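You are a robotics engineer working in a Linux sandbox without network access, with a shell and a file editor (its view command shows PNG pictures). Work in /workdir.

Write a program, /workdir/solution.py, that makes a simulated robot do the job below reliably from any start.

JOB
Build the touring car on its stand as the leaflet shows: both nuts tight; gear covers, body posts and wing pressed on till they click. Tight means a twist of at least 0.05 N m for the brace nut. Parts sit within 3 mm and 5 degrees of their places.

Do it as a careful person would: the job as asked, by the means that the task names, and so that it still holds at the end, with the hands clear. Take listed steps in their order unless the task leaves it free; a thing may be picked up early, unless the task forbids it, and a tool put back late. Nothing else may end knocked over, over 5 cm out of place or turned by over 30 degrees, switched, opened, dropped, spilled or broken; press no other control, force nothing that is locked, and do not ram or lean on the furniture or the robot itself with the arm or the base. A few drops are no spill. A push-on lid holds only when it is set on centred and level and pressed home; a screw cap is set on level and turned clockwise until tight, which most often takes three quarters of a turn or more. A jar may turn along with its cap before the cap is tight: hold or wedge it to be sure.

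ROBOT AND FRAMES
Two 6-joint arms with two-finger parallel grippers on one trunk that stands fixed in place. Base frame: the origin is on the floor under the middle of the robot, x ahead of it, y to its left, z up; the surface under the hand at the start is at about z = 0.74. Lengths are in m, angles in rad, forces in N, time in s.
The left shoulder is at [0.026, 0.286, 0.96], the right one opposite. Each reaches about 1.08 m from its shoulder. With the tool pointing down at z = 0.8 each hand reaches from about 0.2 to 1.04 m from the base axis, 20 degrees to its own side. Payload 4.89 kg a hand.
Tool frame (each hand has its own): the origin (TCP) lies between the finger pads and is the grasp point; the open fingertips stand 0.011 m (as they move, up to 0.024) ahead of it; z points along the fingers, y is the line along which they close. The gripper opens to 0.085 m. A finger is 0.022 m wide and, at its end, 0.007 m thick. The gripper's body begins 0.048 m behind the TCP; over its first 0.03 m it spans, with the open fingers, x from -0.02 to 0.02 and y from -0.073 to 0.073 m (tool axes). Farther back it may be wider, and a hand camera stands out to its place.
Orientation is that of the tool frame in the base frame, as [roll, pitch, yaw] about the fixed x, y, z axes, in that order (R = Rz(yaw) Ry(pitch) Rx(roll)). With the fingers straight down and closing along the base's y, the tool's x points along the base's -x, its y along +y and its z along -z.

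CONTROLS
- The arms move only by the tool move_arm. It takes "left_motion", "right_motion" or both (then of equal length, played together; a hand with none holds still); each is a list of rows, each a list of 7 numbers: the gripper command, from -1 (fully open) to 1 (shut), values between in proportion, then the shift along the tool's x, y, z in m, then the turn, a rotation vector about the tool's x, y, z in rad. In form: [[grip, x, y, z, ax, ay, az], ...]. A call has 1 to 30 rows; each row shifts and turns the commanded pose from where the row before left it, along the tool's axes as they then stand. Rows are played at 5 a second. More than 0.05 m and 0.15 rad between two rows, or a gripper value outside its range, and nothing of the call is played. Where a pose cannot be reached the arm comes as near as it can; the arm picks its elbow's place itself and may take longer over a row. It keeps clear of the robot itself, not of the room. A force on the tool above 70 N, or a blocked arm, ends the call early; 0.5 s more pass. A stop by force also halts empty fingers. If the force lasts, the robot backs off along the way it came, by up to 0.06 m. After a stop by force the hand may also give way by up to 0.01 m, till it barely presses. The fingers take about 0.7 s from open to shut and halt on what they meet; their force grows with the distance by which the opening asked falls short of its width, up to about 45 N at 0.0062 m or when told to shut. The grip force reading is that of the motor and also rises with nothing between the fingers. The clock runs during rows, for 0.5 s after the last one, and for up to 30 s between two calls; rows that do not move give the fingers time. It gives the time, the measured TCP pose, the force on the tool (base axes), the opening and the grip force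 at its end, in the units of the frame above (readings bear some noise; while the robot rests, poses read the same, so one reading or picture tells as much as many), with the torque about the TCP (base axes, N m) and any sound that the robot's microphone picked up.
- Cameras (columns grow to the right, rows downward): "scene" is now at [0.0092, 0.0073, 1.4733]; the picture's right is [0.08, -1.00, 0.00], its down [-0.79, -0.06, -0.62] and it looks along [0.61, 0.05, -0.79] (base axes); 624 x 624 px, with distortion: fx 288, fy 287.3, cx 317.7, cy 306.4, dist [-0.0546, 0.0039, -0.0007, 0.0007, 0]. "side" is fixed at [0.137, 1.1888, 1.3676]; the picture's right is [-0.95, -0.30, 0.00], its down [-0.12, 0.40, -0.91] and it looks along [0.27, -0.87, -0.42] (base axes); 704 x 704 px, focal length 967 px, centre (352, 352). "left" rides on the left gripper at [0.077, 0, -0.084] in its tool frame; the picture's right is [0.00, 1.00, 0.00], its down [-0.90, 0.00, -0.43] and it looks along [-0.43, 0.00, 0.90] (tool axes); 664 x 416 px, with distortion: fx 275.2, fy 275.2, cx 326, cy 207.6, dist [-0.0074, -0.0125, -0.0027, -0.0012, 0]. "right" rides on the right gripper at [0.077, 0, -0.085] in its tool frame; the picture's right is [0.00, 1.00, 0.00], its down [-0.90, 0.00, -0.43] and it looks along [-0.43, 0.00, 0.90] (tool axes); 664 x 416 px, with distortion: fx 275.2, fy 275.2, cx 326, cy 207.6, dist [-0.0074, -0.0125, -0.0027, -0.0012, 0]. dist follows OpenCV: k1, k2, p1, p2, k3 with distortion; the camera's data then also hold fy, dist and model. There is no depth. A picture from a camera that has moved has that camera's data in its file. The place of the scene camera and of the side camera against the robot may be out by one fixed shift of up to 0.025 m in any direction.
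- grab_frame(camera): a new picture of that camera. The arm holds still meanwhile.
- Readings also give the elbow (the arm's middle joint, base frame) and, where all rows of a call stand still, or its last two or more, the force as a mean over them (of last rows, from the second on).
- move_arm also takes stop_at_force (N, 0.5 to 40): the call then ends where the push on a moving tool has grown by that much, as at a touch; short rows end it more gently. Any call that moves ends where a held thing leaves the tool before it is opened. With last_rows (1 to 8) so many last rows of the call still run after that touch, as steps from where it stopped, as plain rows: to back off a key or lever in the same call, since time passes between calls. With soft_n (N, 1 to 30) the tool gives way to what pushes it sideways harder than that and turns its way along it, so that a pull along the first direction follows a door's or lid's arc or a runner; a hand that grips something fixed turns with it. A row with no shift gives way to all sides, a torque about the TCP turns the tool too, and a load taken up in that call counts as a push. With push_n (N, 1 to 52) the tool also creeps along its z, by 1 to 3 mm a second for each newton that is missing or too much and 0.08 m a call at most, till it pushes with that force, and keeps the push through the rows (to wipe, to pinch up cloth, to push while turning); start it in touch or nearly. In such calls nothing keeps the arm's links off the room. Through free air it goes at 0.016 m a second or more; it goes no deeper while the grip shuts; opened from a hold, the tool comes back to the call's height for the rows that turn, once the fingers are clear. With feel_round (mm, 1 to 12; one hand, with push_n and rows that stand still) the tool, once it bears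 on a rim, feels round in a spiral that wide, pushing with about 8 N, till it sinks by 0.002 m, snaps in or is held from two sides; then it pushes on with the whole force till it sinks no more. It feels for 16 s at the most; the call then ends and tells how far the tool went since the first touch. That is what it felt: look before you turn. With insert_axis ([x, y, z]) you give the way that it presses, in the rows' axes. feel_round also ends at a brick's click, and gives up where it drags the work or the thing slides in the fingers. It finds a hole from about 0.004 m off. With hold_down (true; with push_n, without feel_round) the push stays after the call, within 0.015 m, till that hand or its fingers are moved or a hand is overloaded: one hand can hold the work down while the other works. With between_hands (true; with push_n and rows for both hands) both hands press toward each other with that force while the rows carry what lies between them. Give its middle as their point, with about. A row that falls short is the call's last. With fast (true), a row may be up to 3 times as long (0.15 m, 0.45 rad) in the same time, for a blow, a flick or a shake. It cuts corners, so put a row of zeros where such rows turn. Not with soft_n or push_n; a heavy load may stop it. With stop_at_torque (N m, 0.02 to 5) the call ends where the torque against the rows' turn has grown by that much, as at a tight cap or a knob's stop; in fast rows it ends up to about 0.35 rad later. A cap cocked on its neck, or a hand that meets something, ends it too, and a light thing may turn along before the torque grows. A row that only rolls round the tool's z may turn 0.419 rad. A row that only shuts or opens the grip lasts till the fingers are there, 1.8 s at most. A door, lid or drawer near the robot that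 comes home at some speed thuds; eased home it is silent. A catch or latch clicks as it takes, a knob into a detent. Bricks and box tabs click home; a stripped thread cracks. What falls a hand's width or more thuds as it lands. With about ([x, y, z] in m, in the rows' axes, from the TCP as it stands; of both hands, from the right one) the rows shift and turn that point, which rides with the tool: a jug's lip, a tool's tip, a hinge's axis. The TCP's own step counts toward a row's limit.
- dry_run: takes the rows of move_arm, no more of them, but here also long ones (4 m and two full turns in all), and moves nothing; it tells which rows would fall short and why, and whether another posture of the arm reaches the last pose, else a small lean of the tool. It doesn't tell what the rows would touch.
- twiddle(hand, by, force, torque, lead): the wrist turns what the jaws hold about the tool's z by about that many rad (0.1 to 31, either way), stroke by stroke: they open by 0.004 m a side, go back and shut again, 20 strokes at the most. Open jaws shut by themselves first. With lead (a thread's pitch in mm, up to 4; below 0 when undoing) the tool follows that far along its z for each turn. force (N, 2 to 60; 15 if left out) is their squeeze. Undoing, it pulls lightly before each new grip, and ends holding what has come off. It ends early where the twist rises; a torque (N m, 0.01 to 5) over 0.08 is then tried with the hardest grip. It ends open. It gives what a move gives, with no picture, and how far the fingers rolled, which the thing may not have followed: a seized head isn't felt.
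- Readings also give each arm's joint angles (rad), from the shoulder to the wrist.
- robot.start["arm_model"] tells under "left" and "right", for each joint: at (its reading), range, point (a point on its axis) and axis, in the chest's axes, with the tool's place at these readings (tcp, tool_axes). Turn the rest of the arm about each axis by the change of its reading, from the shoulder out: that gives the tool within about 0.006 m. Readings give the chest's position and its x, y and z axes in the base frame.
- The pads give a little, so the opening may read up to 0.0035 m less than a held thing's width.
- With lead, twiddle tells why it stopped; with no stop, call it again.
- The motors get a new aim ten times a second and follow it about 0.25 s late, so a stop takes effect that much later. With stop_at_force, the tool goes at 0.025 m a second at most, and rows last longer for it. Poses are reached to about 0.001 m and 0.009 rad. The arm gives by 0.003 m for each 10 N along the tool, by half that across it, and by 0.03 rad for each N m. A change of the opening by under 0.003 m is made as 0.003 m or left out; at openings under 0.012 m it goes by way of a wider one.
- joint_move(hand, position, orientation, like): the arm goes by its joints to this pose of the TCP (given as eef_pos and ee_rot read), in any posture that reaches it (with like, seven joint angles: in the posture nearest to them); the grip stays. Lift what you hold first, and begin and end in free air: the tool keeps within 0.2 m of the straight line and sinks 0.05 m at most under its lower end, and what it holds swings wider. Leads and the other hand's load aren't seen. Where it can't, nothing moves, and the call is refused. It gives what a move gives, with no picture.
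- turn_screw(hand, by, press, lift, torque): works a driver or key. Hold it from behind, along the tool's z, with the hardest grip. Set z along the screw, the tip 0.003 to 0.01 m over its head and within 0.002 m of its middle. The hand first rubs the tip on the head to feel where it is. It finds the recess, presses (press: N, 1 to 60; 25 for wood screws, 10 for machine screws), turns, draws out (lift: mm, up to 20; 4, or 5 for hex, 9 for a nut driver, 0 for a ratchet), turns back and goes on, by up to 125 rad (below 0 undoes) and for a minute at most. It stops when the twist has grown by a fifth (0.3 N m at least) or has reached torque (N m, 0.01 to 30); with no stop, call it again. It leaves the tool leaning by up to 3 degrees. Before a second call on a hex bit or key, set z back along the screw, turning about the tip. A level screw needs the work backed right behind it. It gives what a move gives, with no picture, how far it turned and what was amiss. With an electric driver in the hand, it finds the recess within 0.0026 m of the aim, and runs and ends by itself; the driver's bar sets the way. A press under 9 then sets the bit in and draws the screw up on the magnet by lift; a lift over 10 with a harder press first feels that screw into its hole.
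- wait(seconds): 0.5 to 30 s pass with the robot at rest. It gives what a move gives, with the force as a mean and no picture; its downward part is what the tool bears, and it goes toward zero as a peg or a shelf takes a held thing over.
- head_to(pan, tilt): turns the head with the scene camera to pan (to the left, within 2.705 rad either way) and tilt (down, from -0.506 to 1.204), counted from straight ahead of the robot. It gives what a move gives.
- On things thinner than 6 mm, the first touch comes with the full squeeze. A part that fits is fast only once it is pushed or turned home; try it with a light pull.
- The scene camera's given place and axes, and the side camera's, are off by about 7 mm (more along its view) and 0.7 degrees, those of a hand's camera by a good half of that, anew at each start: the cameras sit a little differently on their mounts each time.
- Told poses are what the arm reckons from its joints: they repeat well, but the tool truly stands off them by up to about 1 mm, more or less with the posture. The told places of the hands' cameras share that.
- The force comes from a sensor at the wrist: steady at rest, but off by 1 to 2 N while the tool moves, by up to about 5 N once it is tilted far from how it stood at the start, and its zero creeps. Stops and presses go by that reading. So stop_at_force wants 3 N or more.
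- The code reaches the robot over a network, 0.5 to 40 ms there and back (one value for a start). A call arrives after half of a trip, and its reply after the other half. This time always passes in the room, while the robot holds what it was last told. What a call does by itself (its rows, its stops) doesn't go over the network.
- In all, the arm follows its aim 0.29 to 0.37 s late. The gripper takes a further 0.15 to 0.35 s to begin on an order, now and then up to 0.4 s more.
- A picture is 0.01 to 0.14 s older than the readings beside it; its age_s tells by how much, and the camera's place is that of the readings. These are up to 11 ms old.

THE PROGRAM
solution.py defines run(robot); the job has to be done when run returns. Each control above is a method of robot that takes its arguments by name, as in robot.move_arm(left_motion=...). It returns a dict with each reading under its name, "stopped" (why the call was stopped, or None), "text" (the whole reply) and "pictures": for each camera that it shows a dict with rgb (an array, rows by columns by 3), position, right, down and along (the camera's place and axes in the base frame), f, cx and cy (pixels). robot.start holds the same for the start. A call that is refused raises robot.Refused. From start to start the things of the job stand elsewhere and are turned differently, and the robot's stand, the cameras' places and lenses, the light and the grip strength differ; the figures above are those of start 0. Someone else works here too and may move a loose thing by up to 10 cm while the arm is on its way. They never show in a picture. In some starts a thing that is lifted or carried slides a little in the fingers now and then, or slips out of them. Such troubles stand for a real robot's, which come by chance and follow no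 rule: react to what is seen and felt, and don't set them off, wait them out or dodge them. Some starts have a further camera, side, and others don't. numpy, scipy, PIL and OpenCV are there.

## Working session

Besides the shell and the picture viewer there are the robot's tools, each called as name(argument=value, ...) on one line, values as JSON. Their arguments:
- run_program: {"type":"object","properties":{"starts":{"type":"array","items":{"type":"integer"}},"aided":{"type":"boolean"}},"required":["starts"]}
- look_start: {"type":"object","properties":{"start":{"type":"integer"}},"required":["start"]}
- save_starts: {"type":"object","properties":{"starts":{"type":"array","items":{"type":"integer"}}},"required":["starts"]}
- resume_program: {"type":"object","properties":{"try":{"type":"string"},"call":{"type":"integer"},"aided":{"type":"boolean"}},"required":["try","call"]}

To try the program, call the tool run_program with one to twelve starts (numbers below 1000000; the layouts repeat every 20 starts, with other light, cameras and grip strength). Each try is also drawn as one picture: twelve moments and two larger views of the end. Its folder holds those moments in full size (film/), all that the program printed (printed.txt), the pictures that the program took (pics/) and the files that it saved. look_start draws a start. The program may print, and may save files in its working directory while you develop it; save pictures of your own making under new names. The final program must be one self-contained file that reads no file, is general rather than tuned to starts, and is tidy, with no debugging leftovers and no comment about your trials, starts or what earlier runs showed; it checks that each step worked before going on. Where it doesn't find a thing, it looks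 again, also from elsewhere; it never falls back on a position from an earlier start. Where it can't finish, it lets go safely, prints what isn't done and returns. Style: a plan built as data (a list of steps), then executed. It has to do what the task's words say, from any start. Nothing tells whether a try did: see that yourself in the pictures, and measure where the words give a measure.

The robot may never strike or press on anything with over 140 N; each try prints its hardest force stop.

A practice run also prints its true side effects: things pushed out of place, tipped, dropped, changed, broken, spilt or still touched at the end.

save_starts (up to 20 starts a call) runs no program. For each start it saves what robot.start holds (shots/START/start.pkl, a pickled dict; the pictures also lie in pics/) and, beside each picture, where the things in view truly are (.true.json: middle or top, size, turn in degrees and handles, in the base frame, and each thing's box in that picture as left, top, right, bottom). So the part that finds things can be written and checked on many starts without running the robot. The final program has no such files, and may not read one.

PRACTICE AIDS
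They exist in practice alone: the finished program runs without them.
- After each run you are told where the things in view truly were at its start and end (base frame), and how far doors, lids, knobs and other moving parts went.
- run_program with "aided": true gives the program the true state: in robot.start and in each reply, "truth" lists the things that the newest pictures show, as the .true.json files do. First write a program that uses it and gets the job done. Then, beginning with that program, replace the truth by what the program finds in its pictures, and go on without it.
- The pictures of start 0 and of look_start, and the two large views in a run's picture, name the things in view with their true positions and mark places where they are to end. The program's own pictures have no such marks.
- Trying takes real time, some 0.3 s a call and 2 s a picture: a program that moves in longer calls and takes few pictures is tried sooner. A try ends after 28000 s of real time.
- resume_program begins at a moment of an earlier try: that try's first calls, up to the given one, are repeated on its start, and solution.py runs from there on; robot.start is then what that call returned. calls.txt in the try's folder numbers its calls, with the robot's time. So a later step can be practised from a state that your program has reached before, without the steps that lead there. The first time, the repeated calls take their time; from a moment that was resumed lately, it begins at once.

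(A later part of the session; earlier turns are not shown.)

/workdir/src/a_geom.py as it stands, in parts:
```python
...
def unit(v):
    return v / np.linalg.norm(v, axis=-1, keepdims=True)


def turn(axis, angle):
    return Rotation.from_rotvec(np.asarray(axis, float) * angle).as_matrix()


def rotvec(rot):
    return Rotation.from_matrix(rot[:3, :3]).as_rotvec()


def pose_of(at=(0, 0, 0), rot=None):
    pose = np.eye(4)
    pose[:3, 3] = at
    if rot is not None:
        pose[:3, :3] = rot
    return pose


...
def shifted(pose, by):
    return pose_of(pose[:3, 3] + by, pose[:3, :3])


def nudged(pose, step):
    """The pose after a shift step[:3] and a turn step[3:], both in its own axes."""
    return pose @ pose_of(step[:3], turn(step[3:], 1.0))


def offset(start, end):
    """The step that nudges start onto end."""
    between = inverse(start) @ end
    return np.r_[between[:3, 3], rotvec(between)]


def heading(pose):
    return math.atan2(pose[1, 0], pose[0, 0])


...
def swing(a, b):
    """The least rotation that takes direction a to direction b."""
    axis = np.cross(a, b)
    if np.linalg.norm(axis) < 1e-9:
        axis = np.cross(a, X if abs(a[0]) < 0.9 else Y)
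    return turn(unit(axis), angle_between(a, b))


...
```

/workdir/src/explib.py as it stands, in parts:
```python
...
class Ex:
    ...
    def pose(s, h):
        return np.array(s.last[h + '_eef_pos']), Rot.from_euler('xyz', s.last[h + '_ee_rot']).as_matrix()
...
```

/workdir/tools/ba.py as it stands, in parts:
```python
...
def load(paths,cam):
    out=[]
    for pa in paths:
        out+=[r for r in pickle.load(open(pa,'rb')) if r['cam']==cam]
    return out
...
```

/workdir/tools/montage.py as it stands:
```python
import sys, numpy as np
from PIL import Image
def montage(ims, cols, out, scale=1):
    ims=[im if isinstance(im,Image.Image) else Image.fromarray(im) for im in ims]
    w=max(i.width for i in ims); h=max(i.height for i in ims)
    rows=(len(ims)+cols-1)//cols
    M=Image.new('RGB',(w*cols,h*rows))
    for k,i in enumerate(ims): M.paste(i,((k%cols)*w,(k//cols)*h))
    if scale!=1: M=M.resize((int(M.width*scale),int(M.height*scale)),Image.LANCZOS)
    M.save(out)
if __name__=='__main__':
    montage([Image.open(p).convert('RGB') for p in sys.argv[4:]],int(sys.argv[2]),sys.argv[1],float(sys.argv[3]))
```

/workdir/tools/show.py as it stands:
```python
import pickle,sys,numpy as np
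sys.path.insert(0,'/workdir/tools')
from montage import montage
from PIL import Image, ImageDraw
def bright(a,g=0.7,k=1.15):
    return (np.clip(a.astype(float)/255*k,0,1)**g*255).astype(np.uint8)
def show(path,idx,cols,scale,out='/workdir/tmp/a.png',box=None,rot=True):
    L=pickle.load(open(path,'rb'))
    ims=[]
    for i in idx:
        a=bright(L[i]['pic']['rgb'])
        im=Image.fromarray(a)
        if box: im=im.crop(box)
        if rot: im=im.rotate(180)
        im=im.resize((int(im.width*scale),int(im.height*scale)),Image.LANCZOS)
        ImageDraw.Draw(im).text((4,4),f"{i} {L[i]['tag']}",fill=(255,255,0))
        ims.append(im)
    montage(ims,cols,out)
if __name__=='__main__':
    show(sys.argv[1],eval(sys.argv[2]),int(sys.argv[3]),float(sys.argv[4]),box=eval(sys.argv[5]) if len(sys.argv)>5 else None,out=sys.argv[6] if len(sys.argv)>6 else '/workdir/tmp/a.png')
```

run_program(starts=[16,3,5])

```text
start 16: the program ran to its end; ended at 101 s after 80 calls; force stops 0; side effects: none; picture: runs/007_start16/film.png
truly, at the start (base frame, m): drive battery middle [0.485, 0.182, 0.757], turned -90.0 degrees; battery brace middle [0.459, 0.048, 0.758], turned 153.0 degrees; receiver middle [0.757, -0.11, 0.756], turned -153.0 degrees; steering servo middle [0.462, -0.093, 0.764], turned 80.0 degrees; speed control middle [0.731, 0.085, 0.758], turned -7.0 degrees; drive motor middle [0.484, -0.241, 0.765], turned -90.0 degrees; wheel axle middle [0.673, 0.229, 0.778], turned -89.0 degrees; wheel axle middle [0.731, -0.375, 0.778], turned -2.0 degrees; drive shaft middle [0.484, -0.376, 0.769], turned -90.0 degrees; top deck middle [0.552, -0.108, 0.762], turned -90.0 degrees; foam bumper middle [0.55, 0.124, 0.756], turned 0.0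 degrees; brace nut middle [0.534, 0.249, 0.754], turned 101.0 degrees; brace nut middle [0.581, -0.484, 0.746], turned 30.0 degrees; gear cover middle [0.787, 0.237, 0.753], turned -165.0 degrees; gear cover middle [0.653, -0.497, 0.751], turned 92.0 degrees; body post middle [0.479, 0.246, 0.754], turned 70.0 degrees
truly, at the end (base frame, m): drive battery middle [0.485, 0.182, 0.757], turned -90.0 degrees; battery brace middle [0.459, 0.048, 0.758], turned 153.0 degrees; receiver middle [0.757, -0.11, 0.756], turned -153.0 degrees; steering servo middle [0.462, -0.093, 0.764], turned 80.0 degrees; speed control middle [0.731, 0.085, 0.758], turned -7.0 degrees; drive motor middle [0.484, -0.241, 0.765], turned -90.0 degrees; wheel axle middle [0.673, 0.229, 0.778], turned -89.0 degrees; wheel axle middle [0.731, -0.375, 0.778], turned -2.0 degrees; drive shaft middle [0.484, -0.376, 0.769], turned -90.0 degrees; top deck middle [0.552, -0.108, 0.762], turned -90.0 degrees; foam bumper middle [0.55, 0.124, 0.756], turned 0.0 degrees; brace nut middle [0.534, 0.249, 0.754], turned 101.0 degrees; brace nut middle [0.581, -0.484, 0.746], turned 30.0 degrees; gear cover middle [0.787, 0.237, 0.753], turned -165.0 degrees; gear cover middle [0.653, -0.497, 0.751], turned 92.0 degrees; body post middle [0.479, 0.246, 0.754], turned 70.0 degrees
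right hand would fall short: row 2 (row 2: joint 3 at its end (1 is at the shoulder); short by 0.387 m and 0.0 rad; no clear posture reaches the last pose from here)

start 3: the program ran to its end; ended at 103 s after 80 calls; force stops 0; side effects: none; picture: runs/007_start3/film.png
truly, at the start (base frame, m): drive battery middle [0.615, 0.316, 0.757], turned -10.0 degrees; battery brace middle [0.619, 0.15, 0.754], turned 177.0 degrees; receiver middle [0.779, -0.083, 0.756], turned 56.0 degrees; steering servo middle [0.749, 0.016, 0.764], turned -17.0 degrees; speed control middle [0.616, 0.006, 0.758], turned 30.0 degrees; drive motor middle [0.634, -0.091, 0.765], turned -90.0 degrees; wheel axle middle [0.832, 0.283, 0.778], turned -90.0 degrees; wheel axle middle [0.832, -0.201, 0.778], turned -90.0 degrees; drive shaft middle [0.634, -0.226, 0.769], turned -90.0 degrees; top deck middle [0.702, 0.042, 0.762], turned -90.0 degrees; foam bumper middle [0.72, 0.306, 0.756], turned -177.0 degrees; brace nut middle [0.811, 0.42, 0.746], turned 109.0 degrees; brace nut middle [0.667, -0.358, 0.746], turned -82.0 degrees; gear cover middle [0.663, 0.421, 0.752], turned -168.0 degrees; gear cover middle [0.872, -0.375, 0.747], turned -119.0 degrees; body post middle [0.939, 0.403, 0.746], turned 180.0 degrees
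truly, at the end (base frame, m): drive battery middle [0.615, 0.316, 0.757], turned -10.0 degrees; battery brace middle [0.619, 0.15, 0.754], turned 177.0 degrees; receiver middle [0.779, -0.083, 0.756], turned 56.0 degrees; steering servo middle [0.749, 0.016, 0.764], turned -17.0 degrees; speed control middle [0.616, 0.006, 0.758], turned 30.0 degrees; drive motor middle [0.634, -0.091, 0.765], turned -90.0 degrees; wheel axle middle [0.832, 0.283, 0.778], turned -90.0 degrees; wheel axle middle [0.832, -0.201, 0.778], turned -90.0 degrees; drive shaft middle [0.634, -0.226, 0.769], turned -90.0 degrees; top deck middle [0.702, 0.042, 0.762], turned -90.0 degrees; foam bumper middle [0.72, 0.306, 0.756], turned -177.0 degrees; brace nut middle [0.811, 0.42, 0.746], turned 109.0 degrees; brace nut middle [0.667, -0.358, 0.746], turned -82.0 degrees; gear cover middle [0.663, 0.421, 0.752], turned -168.0 degrees; gear cover middle [0.872, -0.375, 0.747], turned -119.0 degrees; body post middle [0.939, 0.403, 0.746], turned 180.0 degrees
right hand would fall short: row 2 (row 2: joint 3 at its end (1 is at the shoulder); short by 0.387 m and 0.0 rad; no clear posture reaches the last pose from here)

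start 5: the program ran to its end; ended at 102 s after 80 calls; force stops 0; side effects: none; picture: runs/007_start5/film.png
truly, at the start (base frame, m): drive battery middle [0.568, 0.204, 0.757], turned 178.0 degrees; battery brace middle [0.477, 0.103, 0.754], turned -141.0 degrees; receiver middle [0.617, 0.001, 0.756], turned -169.0 degrees; steering servo middle [0.485, -0.099, 0.764], turned -90.0 degrees; speed control middle [0.502, -0.174, 0.758], turned 116.0 degrees; drive motor middle [0.484, -0.241, 0.765], turned -90.0 degrees; wheel axle middle [0.682, 0.133, 0.778], turned -90.0 degrees; wheel axle middle [0.682, -0.351, 0.778], turned -90.0 degrees; drive shaft middle [0.484, -0.376, 0.769], turned -90.0 degrees; top deck middle [0.552, -0.108, 0.762], turned -90.0 degrees; foam bumper middle [0.549, 0.124, 0.756], turned 0.0 degrees; brace nut middle [0.573, 0.246, 0.754], turned -95.0 degrees; brace nut middle [0.732, -0.469, 0.754], turned -164.0 degrees; gear cover middle [0.649, 0.247, 0.755], turned -60.0 degrees; gear cover middle [0.65, -0.507, 0.747], turned 131.0 degrees; body post middle [0.704, 0.266, 0.746], turned -90.0 degrees
truly, at the end (base frame, m): drive battery middle [0.568, 0.204, 0.757], turned 178.0 degrees; battery brace middle [0.477, 0.103, 0.754], turned -141.0 degrees; receiver middle [0.617, 0.001, 0.756], turned -169.0 degrees; steering servo middle [0.485, -0.099, 0.764], turned -90.0 degrees; speed control middle [0.502, -0.174, 0.758], turned 116.0 degrees; drive motor middle [0.484, -0.241, 0.765], turned -90.0 degrees; wheel axle middle [0.682, 0.133, 0.778], turned -90.0 degrees; wheel axle middle [0.682, -0.351, 0.778], turned -90.0 degrees; drive shaft middle [0.484, -0.376, 0.769], turned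 -90.0 degrees; top deck middle [0.552, -0.108, 0.762], turned -90.0 degrees; foam bumper middle [0.549, 0.124, 0.756], turned 0.0 degrees; brace nut middle [0.573, 0.246, 0.754], turned -95.0 degrees; brace nut middle [0.732, -0.469, 0.754], turned -164.0 degrees; gear cover middle [0.649, 0.247, 0.755], turned -60.0 degrees; gear cover middle [0.65, -0.507, 0.747], turned 131.0 degrees; body post middle [0.704, 0.266, 0.746], turned -90.0 degrees
right hand would fall short: row 2 (row 2: joint 3 at its end (1 is at the shoulder); short by 0.386 m and 0.0 rad; no clear posture reaches the last pose from here)
```

```bash
cd /workdir; ls -ld --time-style=full-iso runs/*/printed.txt runs/*/rec.pkl | tail -8; python3 - <<'E'
import pickle,numpy as np,glob
f=sorted(glob.glob('runs/*start16/rec.pkl'))[-1]
rec=pickle.load(open(f,'rb'))
p0=np.array(rec[0][2]); c=np.zeros(3)
for t,d,p,r,q,cl,dt in rec:
    c+=d*[-1,1,-1]
    print(t,(c*1e3).round(1),((np.array(p)-p0-c)*1e3).round(1),r,round(dt,2))
E
```

```text
-rw-r--r-- 1 agent agent   306 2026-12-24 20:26:29.493620949 +0000 runs/005_start16/printed.txt
-rw-r--r-- 1 agent agent  6623 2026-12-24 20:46:50.633620949 +0000 runs/006_start16/printed.txt
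-rw-r--r-- 1 agent agent   166 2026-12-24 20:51:48.465620949 +0000 runs/007_start16/printed.txt
-rw-r--r-- 1 agent agent 16402 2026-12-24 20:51:47.563199045 +0000 runs/007_start16/rec.pkl
-rw-r--r-- 1 agent agent   166 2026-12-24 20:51:48.405620949 +0000 runs/007_start3/printed.txt
-rw-r--r-- 1 agent agent 16402 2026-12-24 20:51:47.500265706 +0000 runs/007_start3/rec.pkl
-rw-r--r-- 1 agent agent   166 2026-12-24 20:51:47.817620949 +0000 runs/007_start5/printed.txt
-rw-r--r-- 1 agent agent 16402 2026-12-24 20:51:46.514544386 +0000 runs/007_start5/rec.pkl
zero [0. 0. 0.] [0. 0. 0.] [-3.142, 0.0, 3.141] 1.44
y+ [0.  0.2 0. ] [ 0.  -0.2  0.1] [-3.142, 0.0, 3.141] 1.46
y+ [0.  0.4 0. ] [ 0.  -0.4  0.1] [-3.142, 0.0, 3.141] 0.74
y+ [0.  0.6 0. ] [ 0.  -0.6  0.1] [-3.142, 0.0, 3.141] 0.75
y+ [0.  0.8 0. ] [ 0.  -0.8  0.1] [-3.142, 0.0, 3.141] 0.74
y+ [0. 1. 0.] [-0.8 -0.2  0.1] [-3.142, 0.0, 3.141] 0.73
y+ [0.  1.2 0. ] [-0.8 -0.3  0. ] [-3.142, 0.0, 3.141] 1.35
y+ [0.  1.4 0. ] [-0.8 -0.5  0. ] [-3.142, 0.0, 3.141] 0.7
y+ [0.  1.6 0. ] [-0.4  0.1 -0.1] [-3.142, 0.0, 3.141] 0.67
y+ [0.  1.8 0. ] [-0.3 -0.1  0. ] [-3.142, 0.0, 3.141] 0.75
y+ [0. 2. 0.] [-0.3 -0.4  0. ] [-3.142, 0.0, 3.141] 0.78
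y+ [0.  2.2 0. ] [-0.3 -0.5  0. ] [-3.142, 0.0, 3.141] 1.4
y+ [0.  2.4 0. ] [-0.2  0.2  0.1] [-3.142, 0.0, 3.141] 0.64
y- [0.  2.2 0. ] [-0.1  0.3  0.2] [-3.142, 0.0, 3.141] 0.71
y- [0. 2. 0.] [-0.4  0.   0.3] [-3.142, 0.0, 3.141] 0.74
y- [0.  1.8 0. ] [-0.4  0.2  0.2] [-3.142, 0.0, 3.141] 0.65
y- [0.  1.6 0. ] [-0.4  0.4  0.2] [-3.142, 0.0, 3.141] 1.37
y- [0.  1.4 0. ] [-0.4  0.6  0.2] [-3.142, 0.0, 3.141] 0.66
y- [0.  1.2 0. ] [-0.4 -0.3  0.2] [-3.142, 0.0, 3.141] 0.64
y- [0. 1. 0.] [-0.4 -0.1  0.1] [-3.142, 0.0, 3.141] 0.63
y- [0.  0.8 0. ] [-0.4  0.2  0.1] [-3.142, 0.0, 3.141] 0.73
y- [0.  0.6 0. ] [-0.4  0.4  0.2] [-3.142, 0.0, 3.141] 1.55
y- [0.  0.4 0. ] [-0.4  0.6  0.2] [-3.142, 0.0, 3.141] 0.7
y- [0.  0.2 0. ] [-0.8 -0.3  0.1] [-3.142, 0.0, 3.141] 0.75
y- [0. 0. 0.] [-0.8 -0.1  0. ] [-3.142, 0.0, 3.141] 0.69
x+ [-0.3  0.   0. ] [-0.5 -0.1  0.1] [-3.142, 0.0, 3.141] 0.66
x+ [-0.6  0.   0. ] [-0.2 -0.1  0.1] [-3.142, 0.0, 3.141] 1.39
x+ [-0.9  0.   0. ] [ 0.1 -0.1  0.1] [-3.142, 0.0, 3.141] 0.73
x+ [-1.2  0.   0. ] [-0.4  0.3  0.1] [-3.142, 0.0, 3.141] 0.69
x+ [-1.5  0.   0. ] [-0.1  0.3  0.1] [-3.142, 0.0, 3.141] 0.76
x+ [-1.8  0.   0. ] [0.2 0.3 0.1] [-3.142, 0.0, 3.141] 0.78
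x+ [-2.1  0.   0. ] [-0.6  0.5  0.2] [-3.142, 0.0, 3.141] 1.42
x+ [-2.4  0.   0. ] [-0.2  0.5  0.1] [-3.142, 0.0, 3.141] 0.63
x- [-2.1  0.   0. ] [-0.5  0.5  0.1] [-3.142, 0.0, 3.141] 0.73
x- [-1.8  0.   0. ] [-0.8  0.5  0.1] [-3.142, 0.0, 3.141] 0.73
x- [-1.5  0.   0. ] [-0.   0.1  0.2] [-3.142, 0.0, 3.141] 0.73
x- [-1.2  0.   0. ] [-0.3  0.1  0.3] [-3.142, 0.0, 3.141] 1.32
x- [-0.9  0.   0. ] [-0.6  0.1  0.2] [-3.142, 0.0, 3.141] 0.71
x- [-0.6  0.   0. ] [-0.  -0.   0.1] [-3.142, 0.0, 3.141] 0.64
x- [-0.3  0.   0. ] [-0.3 -0.   0.2] [-3.142, 0.0, 3.141] 0.79
x- [-0.  0.  0.] [-0.6 -0.   0.2] [-3.142, 0.0, 3.141] 0.75
rand [-0.4 -0.4 -1.9] [-0.3  0.4  0. ] [-3.142, 0.0, 3.141] 1.4
rand [-0.7 -2.  -3. ] [-0.3 -0.2  0. ] [-3.142, 0.0, 3.141] 0.85
rand [-4.6  0.8 -0.9] [-0.1  0.1  0.2] [-3.142, 0.0, 3.141] 0.77
rand [-0.8 -1.  -1. ] [ 0.  -0.1  0.1] [-3.142, 0.0, 3.141] 0.73
rand [ 6.2 -1.7  2.7] [-0.3 -0.1  0.3] [-3.142, 0.0, 3.141] 0.77
rand [ 8.4 -3.3  3.7] [-0.5  0.1  0.3] [-3.142, 0.0, 3.141] 1.47
rand [ 7.1 -0.2  4.1] [-0.3  0.4 -0.2] [-3.142, 0.0, 3.141] 0.76
rand [ 3.  -2.2  3. ] [-0.  -0.3 -0.1] [-3.142, 0.0, 3.141] 0.79
rand [ 0.3 -1.9  5.2] [-0.4  0.1 -0.2] [-3.142, 0.0, 3.141] 0.77
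rand [ 3.1 -3.3  4.6] [-0.5 -0.1  0.4] [-3.142, 0.0, 3.141] 0.73
rand [ 6.1 -3.9  5. ] [-0.3  0.  -0.4] [-3.142, 0.0, 3.141] 1.28
rand [ 4.5 -3.3  4. ] [ 0.2 -0.5 -0.2] [-3.142, 0.0, 3.141] 0.68
rand [ 6.5 -3.7  1.6] [-0.7 -0.3  0.1] [-3.142, 0.0, 3.141] 0.63
rand [ 2.  -7.4 -2.9] [-0.3  0.1  0.4] [-3.142, 0.0, 3.141] 0.63
rand [-2.1 -5.1 -3.7] [ 0.1 -0.5  0.2] [-3.142, 0.0, 3.141] 0.67
rand [-1.1 -0.7 -9.6] [-0.1 -0.8 -0.2] [-3.142, 0.0, 3.141] 1.29
rand [ -6.5   3.2 -10.7] [ 0.  -0.2 -0.1] [-3.142, 0.0, 3.141] 0.62
rand [ -2.9   3.2 -12.6] [-0.4 -0.4 -0.5] [-3.142, 0.0, 3.141] 0.65
rand [  1.    4.4 -13.9] [-0.1 -0.1 -0.4] [-3.142, 0.0, 3.141] 0.65
rand [ -1.1   0.9 -11.9] [ 0.2 -0.7 -0.5] [-3.142, 0.0, 3.141] 0.69
still [ -1.1   0.9 -11.9] [ 0.2 -0.6 -0.5] [-3.142, 0.0, 3.141] 1.95
still [ -1.1   0.9 -11.9] [ 0.2 -0.6 -0.5] [-3.142, 0.0, 3.141] 1.21
still [ -1.1   0.9 -11.9] [ 0.2 -0.6 -0.5] [-3.142, 0.0, 3.141] 1.25
z [ -1.1   0.9 -31.9] [-0.1 -0.5 -0.1] [-3.142, 0.0, 3.141] 1.29
z [ -1.1   0.9 -11.9] [ 0.  -0.5 -0.6] [-3.142, 0.0, 3.141] 0.61
z [ -1.1   0.9 -31.9] [-0.5 -0.3 -0.1] [-3.142, 0.0, 3.141] 0.61
z [ -1.1   0.9 -11.9] [-0.2 -0.8 -0.7] [-3.142, 0.0, 3.141] 0.58
zslow [ -1.1   0.9 -31.9] [-0.2 -0.5 -0.6] [-3.142, 0.0, 3.141] 1.47
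zslow [ -1.1   0.9 -11.9] [-0.4 -0.6 -0.5] [-3.142, 0.0, 3.141] 2.17
zslow [ -1.1   0.9 -31.9] [-0.4 -0.3 -0.2] [-3.142, 0.0, 3.141] 1.76
zslow [ -1.1   0.9 -11.9] [-0.4 -0.8  0. ] [-3.142, 0.0, 3.141] 2.27
wig [ -1.1   0.9 -11.9] [-0.3 -0.8  0. ] [-3.142, 0.0, 3.141] 0.95
wig [ -1.1   0.9 -11.9] [ 0.  -0.1 -0.4] [-3.142, 0.0, 3.141] 0.92
wig [ -1.1   0.9 -11.9] [-0.3 -0.5 -0.1] [-3.142, 0.0, 3.141] 1.6
wig [ -1.1   0.9 -11.9] [-0.1 -0.2  0.2] [-3.142, 0.0, 3.141] 0.99
wig [ -1.1   0.9 -11.9] [-0.3 -0.4  0. ] [-3.142, 0.0, 3.141] 0.99
wig [ -1.1   0.9 -11.9] [-0.2 -0.2  0.1] [-3.142, 0.0, 3.141] 1.04
```

```bash
cd /workdir; python3 - <<'E'
import pickle,numpy as np,json
s=pickle.load(open('shots/16/start.pkl','rb'))
print([k for k in s])
for h in ('left','right'):
    m=s['arm_model'][h]
    print(h,{k:v for k,v in m.items() if k!='joints'})
    for j in m['joints']: print('  ',j)
print(s['chest position'],s['chest axes'])
for i in range(20):
    s=pickle.load(open(f'shots/{i}/start.pkl','rb'))
    T={}
    for c in ('scene','side','left','right'):
        try:
            for x in json.load(open(f'shots/{i}/pics/000_{c}.true.json'))['things']: T[(x['name'],tuple(x['centre']))]=x
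        except FileNotFoundError: pass
    d=[x for x in T.values() if x['name']=='top deck'][0]['centre']; c=np.array([d[0]+.13,d[1]])
    f=lambda n:' '.join(f"({(x['centre'][0]-c[0])*1e3:.0f},{(x['centre'][1]-c[1])*1e3:.0f} t{x['tilt']})" for x in T.values() if n in x['name'])
    print(i,c.round(3),s['chest position'][:2],'nut',f('nut'),'post',f('post'),'wing',f('wing'),'cover',f('cover'))
E
```

```text
['stopped', 'text', 'clock', 'left_eef_pos', 'left_ee_rot', 'left_ft_force', 'left_wrist_torque', 'left_opening', 'left_grip_force', 'left_joint angles', 'left_elbow', 'right_eef_pos', 'right_ee_rot', 'right_ft_force', 'right_wrist_torque', 'right_opening', 'right_grip_force', 'right_joint angles', 'right_elbow', 'chest position', 'chest axes', 'head pan, tilt', 'pictures', 'arm_model']
left {'at': [0.4098, 0.27663, 0.0, 1.48981, 1.76767, 1.56905, 0.41277], 'range': [[-2.96706, 2.96706], [-1.65806, 1.95477], [0.0, 0.0], [0.03491, 2.86234], [-1.15192, 4.76475], [-2.96706, 2.96706], [-3.05433, 3.05433]], 'point': [[0.06, 0.42, 0.0], [0.005, 0.2934, 0.0], [0.005, 0.2934, 0.0], [0.1637, 0.3673, 0.4088], [0.5164, 0.2141, 0.3326], [0.4658, 0.0976, 0.3326], [0.5575, 0.0576, 0.2327]], 'axis': [[0.0, 0.0, -1.0], [0.3984, 0.9172, 0.0], [0.0, 0.0, 0.0], [0.3984, 0.9172, 0.0], [-0.3984, -0.9172, 0.0], [0.9172, -0.3984, 0.0012], [-0.0004, 0.0021, 1.0]], 'slides': [False, False, False, False, False, False, False], 'tcp': [0.5576, 0.0573, 0.0907], 'tool_axes': [[-1.0, -0.003, -0.0004], [-0.003, 1.0, -0.0021], [0.0004, -0.0021, -1.0]]}Traceback (most recent call last):
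  File "<stdin>", line 7, in <module>
KeyError: 'joints'
```

```bash
cd /workdir; python3 - <<'E'
import pickle,numpy as np,json
s=pickle.load(open('shots/16/start.pkl','rb'))
print(s['arm_model']['right'], [k for k in s['arm_model']])
print(s['chest position'],s['chest axes'],s['left_eef_pos'],s['right_eef_pos'])
for i in range(20):
    s=pickle.load(open(f'shots/{i}/start.pkl','rb'))
    T={}
    for c in ('scene','side','left','right'):
        try:
            for x in json.load(open(f'shots/{i}/pics/000_{c}.true.json'))['things']: T[(x['name'],tuple(x['centre']))]=x
        except FileNotFoundError: pass
    d=[x for x in T.values() if x['name']=='top deck'][0]['centre']; c=np.array([d[0]+.13,d[1]])
    f=lambda n:' '.join(f"({(x['centre'][0]-c[0])*1e3:.0f},{(x['centre'][1]-c[1])*1e3:.0f} t{x['tilt']})" for x in T.values() if n in x['name'])
    print(i,c.round(3),'nut',f('nut'),'post',f('post'),'wing',f('wing'),'cover',f('cover'))
E
```

```text
{'at': [-0.26791, -0.0733, 0.0, 1.8038, 1.73084, 1.57115, -0.26808], 'range': [[-2.96706, 2.96706], [-1.65806, 1.95477], [0.0, 0.0], [0.03491, 2.86234], [-1.15192, 4.76475], [-2.96706, 2.96706], [-3.05433, 3.05433]], 'point': [[0.06, -0.42, 0.0], [0.0965, -0.2869, 0.0], [0.0965, -0.2869, 0.0], [0.0318, -0.405, 0.4239], [0.405, -0.5075, 0.3615], [0.4387, -0.385, 0.3615], [0.5351, -0.4115, 0.2616]], 'axis': [[0.0, 0.0, 1.0], [0.2647, 0.9643, 0.0], [0.0, 0.0, 0.0], [0.2647, 0.9643, 0.0], [-0.2647, -0.9643, 0.0], [-0.9643, 0.2647, -0.0004], [0.0003, -0.0005, -1.0]], 'slides': [False, False, False, False, False, False, False], 'tcp': [0.5352, -0.4116, 0.1195], 'tool_axes': [[-1.0, -0.0002, -0.0003], [-0.0002, 1.0, -0.0005], [0.0003, -0.0005, -1.0]]} ['left', 'right']
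[-0.0, 0.0, 0.96] [[1.0, 0.0, 0.0], [0.0, 1.0, 0.0], [0.0, 0.0, 1.0]] [0.5577, 0.0575, 1.0506] [0.5354, -0.4116, 1.0794]
0 [0.632 0.092] nut (-280,338 t90) (36,-413 t0) post (25,361 t90) wing  cover (-124,329 t0) (-20,-386 t10)
1 [ 0.732 -0.108] nut (-256,237 t0) (-134,-418 t0) post (-95,354 t90) wing  cover (105,372 t9) (-70,-376 t12)
2 [0.632 0.092] nut (-182,380 t90) (43,-414 t0) post (-58,329 t90) wing  cover (99,347 t12) (-59,-419 t0)
3 [0.832 0.042] nut (-21,378 t0) (-165,-400 t0) post (107,361 t90) wing  cover (-169,379 t12) (40,-417 t0)
4 [ 0.632 -0.008] nut (-128,328 t0) (-121,-314 t0) post (-44,342 t90) wing  cover (50,322 t0) (57,-362 t0)
5 [ 0.682 -0.108] nut (-109,354 t0) (50,-361 t0) post (22,374 t90) wing  cover (-33,355 t0) (-32,-399 t0)
6 [ 0.682 -0.058] nut (-249,379 t0) (6,-373 t23) post (-263,305 t90) wing  cover (109,327 t11) (61,-313 t0)
7 [ 0.832 -0.108] nut (-46,340 t0) (-141,-333 t0) post (-96,355 t90) wing  cover (18,361 t0) (-46,-368 t14)
8 [0.732 0.042] nut (-214,363 t0) (-49,-398 t0) post (94,336 t90) wing  cover (-154,340 t0) (-83,-332 t0)
9 [ 0.832 -0.008] nut (-20,377 t0) (-91,-374 t55) post (90,324 t90) wing  cover (50,322 t0) (-29,-316 t0)
10 [ 0.782 -0.058] nut (-261,207 t0) (14,-418 t0) post (-67,384 t90) wing  cover (109,367 t10) (-55,-425 t0)
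11 [0.782 0.042] nut (109,367 t0) (-132,-306 t0) post (-237,373 t79) wing  cover (50,322 t0) (-21,-348 t0)
12 [ 0.632 -0.008] nut (2,354 t0) (16,-409 t0) post (-95,338 t90) wing  cover (70,354 t0) (-117,-379 t14)
13 [0.732 0.042] nut (38,402 t180) (55,-399 t0) post (-267,158 t90) wing  cover (103,349 t11) (-9,-311 t0)
14 [ 0.732 -0.108] nut (-148,355 t0) (-26,-423 t0) post (-260,364 t90) wing  cover (36,363 t0) (38,-421 t0)
15 [ 0.782 -0.008] nut (75,345 t0) (19,-376 t0) post (-111,343 t90) wing  cover (14,321 t0) (-115,-415 t0)
16 [ 0.682 -0.108] nut (-148,357 t0) (-101,-376 t0) post (-203,354 t90) wing  cover (105,345 t12) (-29,-389 t9)
17 [0.732 0.042] nut (-74,378 t0) (50,-358 t0) post (-11,366 t90) wing  cover (50,322 t0) (-39,-398 t0)
18 [0.632 0.092] nut (-246,373 t0) (45,-410 t0) post (-91,346 t90) wing  cover (10,341 t0) (-160,-401 t0)
19 [0.682 0.042] nut (-255,280 t0) (-66,-419 t0) post (59,377 t90) wing  cover (-5,368 t21) (62,-392 t8)
```

```bash
cd /workdir; cat > src/x_hand.py <<'E'
import pickle, time
DOWN = np.diag([-1.0, 1.0, -1.0])
def tip_z(w): return 11 + math.sqrt(57.5 ** 2 - (w / 2 - 5.5) ** 2) - 44
class H:
    log = []
    def __init__(s, robot, side):
        s.robot, s.side = robot, side
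        s.read(robot.start); s.aim = s.pose; s.grip = -1 if s.opening > 84 else 1 if s.r[side + '_grip_force'] > 10 else 1 - s.opening / 42.5
        m = {'left': -1, 'right': 1}[side]
        s.base = np.array([60, -420 * m, 960.]); s.off = 134 * m
    def read(s, r):
        s.r = r; h = s.side
        s.pose = pose_of(np.array(r[h + '_eef_pos']) * 1e3, Rotation.from_euler('xyz', r[h + '_ee_rot']).as_matrix())
        s.opening = r[h + '_opening'] * 1e3; s.force = np.array(r.get(h + '_mean force', r[h + '_ft_force']))
    def frame(s, p, z):
        w = p - 242 * z - s.base
        a = math.atan2(w[1], w[0]) - math.asin(s.off / math.hypot(w[0], w[1]))
        n = np.array([-math.sin(a), math.cos(a), 0]); x = -unit(np.cross(z, n))
        return np.c_[x, np.cross(z, x), z]
    def roll(s, P):
        return heading(s.frame(P[:3, 3], P[:3, 2]).T @ P[:3, :3])
    def line(s, a, b, step=40, tr=0.13):
        ra, rb = s.roll(a), s.roll(b); sw = rotvec(swing(a[:3, 2], b[:3, 2]))
        n = max(1, math.ceil(max(np.linalg.norm(b[:3, 3] - a[:3, 3]) / step, (abs(rb - ra) + np.linalg.norm(sw)) / tr * 1.0 + np.linalg.norm(b[:3, 3] - a[:3, 3]) / 60)))
        out = []
        for t in np.arange(1, n + 1) / n:
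            p = a[:3, 3] + t * (b[:3, 3] - a[:3, 3]); out.append(pose_of(p, s.frame(p, turn(sw, t) @ a[:3, 2]) @ turn(Z, ra + t * (rb - ra))))
        return out
    def play(s, poses, say=None, **k):
        for i in range(0, len(poses), 30):
            rows = []
            for P in poses[i:i + 30]:
                d = offset(s.aim, P); rows.append([float(s.grip), *map(float, d[:3] / 1e3), *map(float, d[3:])]); s.aim = P
            r = s.robot.move_arm(**{s.side + '_motion': rows}, **k); s.read(r)
            err = s.pose[:3, 3] - s.aim[:3, 3]
            if say or r['stopped']: s.say(say, err)
            if r['stopped'] or 'push_n' in k or 'soft_n' in k: s.aim = s.pose; break
            if np.linalg.norm(err) < 1.5: s.aim = nudged(s.aim, 0.2 * offset(s.aim, s.pose))
        return r
    def say(s, t, err=None):
        r = s.r; h = s.side
        extra = [l for l in r['text'].split('\n') if not l.startswith(('left', 'right', 'chest', 'head', 'clock'))]
        print(f"{t}: t{r['clock']} p{s.pose[:3, 3].round(1)} e{None if err is None else err.round(1)} F{s.force.round(1)} T{r[h + '_wrist_torque']} w{s.opening:.1f} g{r[h + '_grip_force']}", r['stopped'] or '', extra or '', [k for k in r if 'sound' in k] or '')
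    def go(s, *goals, still=1, say=None, step=40, **k):
        P = []; a = s.aim
        for g in goals: P += s.line(a, g, step); a = g
        return s.play(P + [a] * still, say, **k)
    def width(s, w, say=None):
        s.grip = float(np.clip(1 - w / 42.5, -1, 1)); return s.play([s.aim] * 3, say)
    def snap(s, tag):
        r = s.robot.grab_frame(camera=s.side)
        H.log.append(dict(tag=tag, cam=s.side, pic=r['pictures'][s.side], read={k: v for k, v in s.r.items() if k not in ('pictures', 'arm_model')}, truth=r.get('truth')))
    def over(s, P, z=880):
        up = lambda Q: shifted(Q, Z * max(0, z - Q[2, 3]))
        return s.go(up(s.aim), up(P), P)
def P6(x, y, z, yaw, tilt=0, roll=0): return pose_of((x, y, z), Rotation.from_euler('xyz', [roll, tilt, yaw], degrees=True).as_matrix())
def grasp(tip, close, w, along=-Z):
    y = unit(np.array(close, float)); z = unit(np.array(along, float))
    return pose_of(np.array(tip) - z * tip_z(w), np.c_[np.cross(y, z), y, z])
def flip(G): return G @ pose_of(rot=turn(Z, math.pi))
def save(): pickle.dump(H.log, open('log.pkl', 'wb'))
CAR = P6(682, -108, 748, -90)
def pick(h, name, at, G, w, goal=None, margin=10):
    if goal is not None and max(abs(h.roll(at @ G)), abs(h.roll(goal @ G))) > max(abs(h.roll(at @ flip(G))), abs(h.roll(goal @ flip(G)))): G = flip(G)
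    h.width(w + margin)
    h.over(shifted(at @ G, 40 * Z)); h.snap(name + ' pre')
    h.go(shifted(at @ G, (tip_z(w) - tip_z(w + margin)) * 0 * Z), stop_at_force=8, say=name + ' down')
    h.width(0, name + ' shut'); h.snap(name + ' shut')
    h.go(shifted(h.aim, 40 * Z), still=3, say=name + ' lifted'); h.snap(name + ' lifted')
    return G
def put(h, name, goal, G, w, hover=12, force=8, beyond=4, let=True):
    h.over(shifted(goal @ G, hover * Z)); h.play([h.aim] * 2, name + ' hover'); h.snap(name + ' hover')
    h.go(shifted(goal @ G, -beyond * Z), step=2, still=0, stop_at_force=force, say=name + ' in')
    h.play([h.aim] * 3, name + ' rest')
    print('    off goal', (h.pose[:3, 3] - (goal @ G)[:3, 3]).round(1))
    if let:
        h.width(w + 7, name + ' open'); h.go(shifted(h.aim, 35 * Z)); h.snap(name + ' done')
E
cat > src/e6.py <<'E'
def run(robot):
    L, R = H(robot, 'left'), H(robot, 'right')
    try:
        R.go(pose_of((400, -700, 1100), DOWN))
        goal = CAR @ pose_of((14, -35, 23))
        G = pick(L, 'battery', P6(485.3, 181.8, 748, -90), grasp((0, 0, 8), Y, 30), 30, goal)
        put(L, 'battery', goal, G, 30)
        goal = CAR @ pose_of((14, -35, 42))
        G = pick(L, 'brace', BRACE, grasp((0, 0, 5), Y, 8), 8, goal)
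        put(L, 'brace', goal, G, 8, hover=18)
        goal = CAR @ pose_of((-32, -35, 46))
        G = pick(L, 'nut', P6(534, 249, 748, -90), grasp((0, 0, 5), Y, 16), 16, goal)
        put(L, 'nut', goal, G, 16, hover=14, let=False)
        L.snap('nut on')
        for k in range(2):
            r = robot.twiddle(hand='left', by=12.0, force=15, torque=0.1, lead=0.7); L.read(r); L.say('twiddle'); L.aim = L.pose; L.snap('twiddled')
        L.grip = 1 - L.opening / 42.5
        L.go(shifted(L.aim, 35 * Z)); L.snap('nut done')
    finally:
        save()
E
python3 tmp/f2.py brace nut servo | grep ==
```

```text
== brace [460.1  47.  752.3] [ -5.2   8.9 152.6] 0.5
== nut [ 581.  -484.3  739.6] [ 0.7 -2.5  0.1] 0.49
== servo [463.2 -91.  748.2] [-1.8  0.7 79.4] 0.39
```

```bash
cd /workdir; sed -i 's/BRACE/P6(459.6, 47.6, 752.3, 152.8, 8.9, -5.2)/' src/e6.py; cat src/a_geom.py src/x_hand.py src/e6.py > solution.py
```

```text
(no output)
```

run_program(starts=[16])

```text
start 16: the program ran to its end; ended at 181 s after 54 calls; force stops 0; side effects: none; picture: runs/008_start16/film.png
truly, at the start (base frame, m): drive battery middle [0.485, 0.182, 0.757], turned -90.0 degrees; battery brace middle [0.459, 0.048, 0.758], turned 153.0 degrees; receiver middle [0.757, -0.11, 0.756], turned -153.0 degrees; steering servo middle [0.462, -0.093, 0.764], turned 80.0 degrees; speed control middle [0.731, 0.085, 0.758], turned -7.0 degrees; drive motor middle [0.484, -0.241, 0.765], turned -90.0 degrees; wheel axle middle [0.673, 0.229, 0.778], turned -89.0 degrees; wheel axle middle [0.731, -0.375, 0.778], turned -2.0 degrees; drive shaft middle [0.484, -0.376, 0.769], turned -90.0 degrees; top deck middle [0.552, -0.108, 0.762], turned -90.0 degrees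; foam bumper middle [0.55, 0.124, 0.756], turned 0.0 degrees; brace nut middle [0.534, 0.249, 0.754], turned 101.0 degrees; brace nut middle [0.581, -0.484, 0.746], turned 30.0 degrees; gear cover middle [0.787, 0.237, 0.753], turned -165.0 degrees; gear cover middle [0.653, -0.497, 0.751], turned 92.0 degrees; body post middle [0.479, 0.246, 0.754], turned 70.0 degrees
truly, at the end (base frame, m): drive battery middle [0.646, -0.121, 0.779], turned -90.0 degrees; battery brace middle [0.646, -0.121, 0.795], turned -90.0 degrees; receiver middle [0.757, -0.11, 0.756], turned -153.0 degrees; steering servo middle [0.462, -0.093, 0.764], turned 80.0 degrees; speed control middle [0.731, 0.085, 0.758], turned -7.0 degrees; drive motor middle [0.484, -0.241, 0.765], turned -90.0 degrees; wheel axle middle [0.673, 0.229, 0.778], turned -89.0 degrees; wheel axle middle [0.731, -0.375, 0.778], turned -2.0 degrees; drive shaft middle [0.484, -0.376, 0.769], turned -90.0 degrees; top deck middle [0.552, -0.108, 0.762], turned -90.0 degrees; foam bumper middle [0.55, 0.124, 0.756], turned 0.0 degrees; brace nut middle [0.647, -0.075, 0.801], turned 163.0 degrees; brace nut middle [0.581, -0.484, 0.746], turned 30.0 degrees; gear cover middle [0.787, 0.237, 0.753], turned -165.0 degrees; gear cover middle [0.653, -0.497, 0.751], turned 92.0 degrees; body post middle [0.479, 0.246, 0.754], turned 70.0 degrees
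0.4] F[ 0.2  0.1 -0.1] T[-0.01, 0.04, -0.02] w30.0 g24.6   
battery in: t22.9 p[ 647.1 -122.3  801.5] e[ 0.1 -0.3  2.8] F[-0.6  0.5  4.1] T[0.09, 0.08, 0.0] w30.0 g24.8   
battery rest: t24.1 p[ 647.1 -122.4  801.5] e[ 0.1 -0.4  2.8] F[-0.4  0.4  4.2] T[0.11, 0.1, -0.01] w30.0 g24.8   
    off goal [ 0.1 -0.4 -1.2]
battery open: t26.2 p[ 647.1 -122.4  801.6] e[ 0.1 -0.4  2.9] F[0.2 0.  0.8] T[-0.04, 0.02, 0.0] w37.4 g0.1   
brace down: t35.9 p[454.   47.3 782. ] e[-0.3  0.   0.7] F[0.3 0.2 0.7] T[-0.02, 0.05, -0.02] w18.5 g0.1   
brace shut: t37.5 p[454.   47.3 781.9] e[-0.3  0.   0.5] F[ 0.4 -0.   0.6] T[0.04, 0.05, -0.01] w8.1 g24.6   
brace lifted: t39.0 p[454.   47.3 821.3] e[-0.2  0.  -0.2] F[ 0.5  0.  -0.3] T[0.0, 0.14, -0.03] w8.1 g25.3   
brace hover: t46.1 p[ 646.3 -122.1  838. ] e[-0.6 -0.1  0.5] F[0.2 0.3 0.3] T[-0.02, 0.04, -0.01] w8.1 g24.4   
brace in: t49.2 p[ 647.1 -122.6  819.1] e[ 0.1 -0.6  3.6] F[-0.3  0.3  5.2] T[0.07, 0.07, -0.01] w8.1 g25.3   
brace rest: t50.4 p[ 647.2 -122.7  819.1] e[ 0.2 -0.7  3.6] F[-0.2  0.3  5. ] T[0.04, 0.02, -0.01] w8.1 g25.0   
    off goal [ 0.2 -0.7 -0.4]
brace open: t52.5 p[ 647.2 -122.7  819.3] e[ 0.2 -0.7  3.8] F[0.  0.1 0.3] T[-0.01, 0.03, -0.01] w15.2 g0.1   
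nut down: t66.8 p[534.5 249.1 778.2] e[0.5 0.1 0.8] F[-0.1  0.   0.7] T[0.0, -0.03, -0.01] w25.9 g0.1   
nut shut: t68.7 p[534.5 249.1 778.1] e[0.4 0.1 0.5] F[0.  0.1 0.4] T[0.01, 0.0, -0.02] w15.5 g24.8   
nut lifted: t70.2 p[533.9 249.1 818.1] e[-0.3  0.1  0.4] F[-0.6 -0.1 -0.2] T[0.01, -0.04, -0.02] w15.5 g24.8   
nut hover: t74.9 p[646.8 -75.7 837.6] e[-0.2  0.2  0.1] F[ 0.  -0.3  0.9] T[0.08, -0.02, -0.02] w15.5 g24.3   
nut in: t77.3 p[646.7 -75.5 828.3] e[-0.3  0.5  8.9] F[ 0.3 -0.1  1.8] T[0.03, 0.05, -0.01] w15.5 g24.9 stopped in row 9 (left hand): the force on the tool changed by as much as was asked; the commanded pose now lies on the row's line, as far along as the tool got ["stopped in row 9 (left hand): the force on the tool changed by as much as was asked; the commanded pose now lies on the row's line, as far along as the tool got"] 
nut rest: t78.5 p[646.7 -75.5 828.3] e[0. 0. 0.] F[ 0.4 -0.3  0.9] T[0.04, 0.03, -0.01] w15.5 g24.5   
    off goal [-0.3  0.5  4.9]
twiddle: t129.0 p[646.6 -75.2 826.8] eNone F[0.  0.1 0.3] T[-0.03, -0.03, -0.02] w24.8 g0.1  ['fingers rolled: 12.008', 'strokes: 6'] 
twiddle: t180.2 p[646.7 -74.7 825.4] eNone F[ 0.  -0.2  0. ] T[0.02, -0.06, -0.02] w24.8 g0.0  ['fingers rolled: 12.008', 'strokes: 6']
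```

```bash
cd /workdir; d=$(ls -d runs/*start16 | tail -1); echo $d; cat $d/printed.txt | cut -c1-330; python3 tools/show.py $d/log.pkl "[2,3,4,5,7,8,9,12,13,14,15,17]" 3 1.4 "(100,100,552,380)"
```

```text
runs/008_start16
battery down: t12.7 p[485.2 181.4 779.4] e[-0.1 -0.4 -0.3] F[0.1 0.2 0.7] T[-0.02, 0.02, -0.02] w39.6 g0.1   
battery shut: t14.4 p[485.1 181.4 779.5] e[-0.2 -0.3 -0.1] F[0.1 0.1 0.8] T[-0.01, 0.04, -0.02] w30.0 g25.0   
battery lifted: t15.9 p[485.2 181.6 819.3] e[-0.  -0.1 -0.3] F[-0.1  0.1 -1. ] T[0.06, 0.06, -0.02] w30.0 g25.0   
battery hover: t20.4 p[ 647.1 -122.2  815.3] e[ 0.1 -0.2  0.4] F[ 0.2  0.1 -0.1] T[-0.01, 0.04, -0.02] w30.0 g24.6   
battery in: t22.9 p[ 647.1 -122.3  801.5] e[ 0.1 -0.3  2.8] F[-0.6  0.5  4.1] T[0.09, 0.08, 0.0] w30.0 g24.8   
battery rest: t24.1 p[ 647.1 -122.4  801.5] e[ 0.1 -0.4  2.8] F[-0.4  0.4  4.2] T[0.11, 0.1, -0.01] w30.0 g24.8   
    off goal [ 0.1 -0.4 -1.2]
battery open: t26.2 p[ 647.1 -122.4  801.6] e[ 0.1 -0.4  2.9] F[0.2 0.  0.8] T[-0.04, 0.02, 0.0] w37.4 g0.1   
brace down: t35.9 p[454.   47.3 782. ] e[-0.3  0.   0.7] F[0.3 0.2 0.7] T[-0.02, 0.05, -0.02] w18.5 g0.1   
brace shut: t37.5 p[454.   47.3 781.9] e[-0.3  0.   0.5] F[ 0.4 -0.   0.6] T[0.04, 0.05, -0.01] w8.1 g24.6   
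brace lifted: t39.0 p[454.   47.3 821.3] e[-0.2  0.  -0.2] F[ 0.5  0.  -0.3] T[0.0, 0.14, -0.03] w8.1 g25.3   
brace hover: t46.1 p[ 646.3 -122.1  838. ] e[-0.6 -0.1  0.5] F[0.2 0.3 0.3] T[-0.02, 0.04, -0.01] w8.1 g24.4   
brace in: t49.2 p[ 647.1 -122.6  819.1] e[ 0.1 -0.6  3.6] F[-0.3  0.3  5.2] T[0.07, 0.07, -0.01] w8.1 g25.3   
brace rest: t50.4 p[ 647.2 -122.7  819.1] e[ 0.2 -0.7  3.6] F[-0.2  0.3  5. ] T[0.04, 0.02, -0.01] w8.1 g25.0   
    off goal [ 0.2 -0.7 -0.4]
brace open: t52.5 p[ 647.2 -122.7  819.3] e[ 0.2 -0.7  3.8] F[0.  0.1 0.3] T[-0.01, 0.03, -0.01] w15.2 g0.1   
nut down: t66.8 p[534.5 249.1 778.2] e[0.5 0.1 0.8] F[-0.1  0.   0.7] T[0.0, -0.03, -0.01] w25.9 g0.1   
nut shut: t68.7 p[534.5 249.1 778.1] e[0.4 0.1 0.5] F[0.  0.1 0.4] T[0.01, 0.0, -0.02] w15.5 g24.8   
nut lifted: t70.2 p[533.9 249.1 818.1] e[-0.3  0.1  0.4] F[-0.6 -0.1 -0.2] T[0.01, -0.04, -0.02] w15.5 g24.8   
nut hover: t74.9 p[646.8 -75.7 837.6] e[-0.2  0.2  0.1] F[ 0.  -0.3  0.9] T[0.08, -0.02, -0.02] w15.5 g24.3   
nut in: t77.3 p[646.7 -75.5 828.3] e[-0.3  0.5  8.9] F[ 0.3 -0.1  1.8] T[0.03, 0.05, -0.01] w15.5 g24.9 stopped in row 9 (left hand): the force on the tool changed by as much as was asked; the commanded pose now lies on the row's line, as far along as the tool got ["stopped in row 9 (left hand): the force on the tool changed by 
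nut rest: t78.5 p[646.7 -75.5 828.3] e[0. 0. 0.] F[ 0.4 -0.3  0.9] T[0.04, 0.03, -0.01] w15.5 g24.5   
    off goal [-0.3  0.5  4.9]
twiddle: t129.0 p[646.6 -75.2 826.8] eNone F[0.  0.1 0.3] T[-0.03, -0.03, -0.02] w24.8 g0.1  ['fingers rolled: 12.008', 'strokes: 6'] 
twiddle: t180.2 p[646.7 -74.7 825.4] eNone F[ 0.  -0.2  0. ] T[0.02, -0.06, -0.02] w24.8 g0.0  ['fingers rolled: 12.008', 'strokes: 6'] 
```

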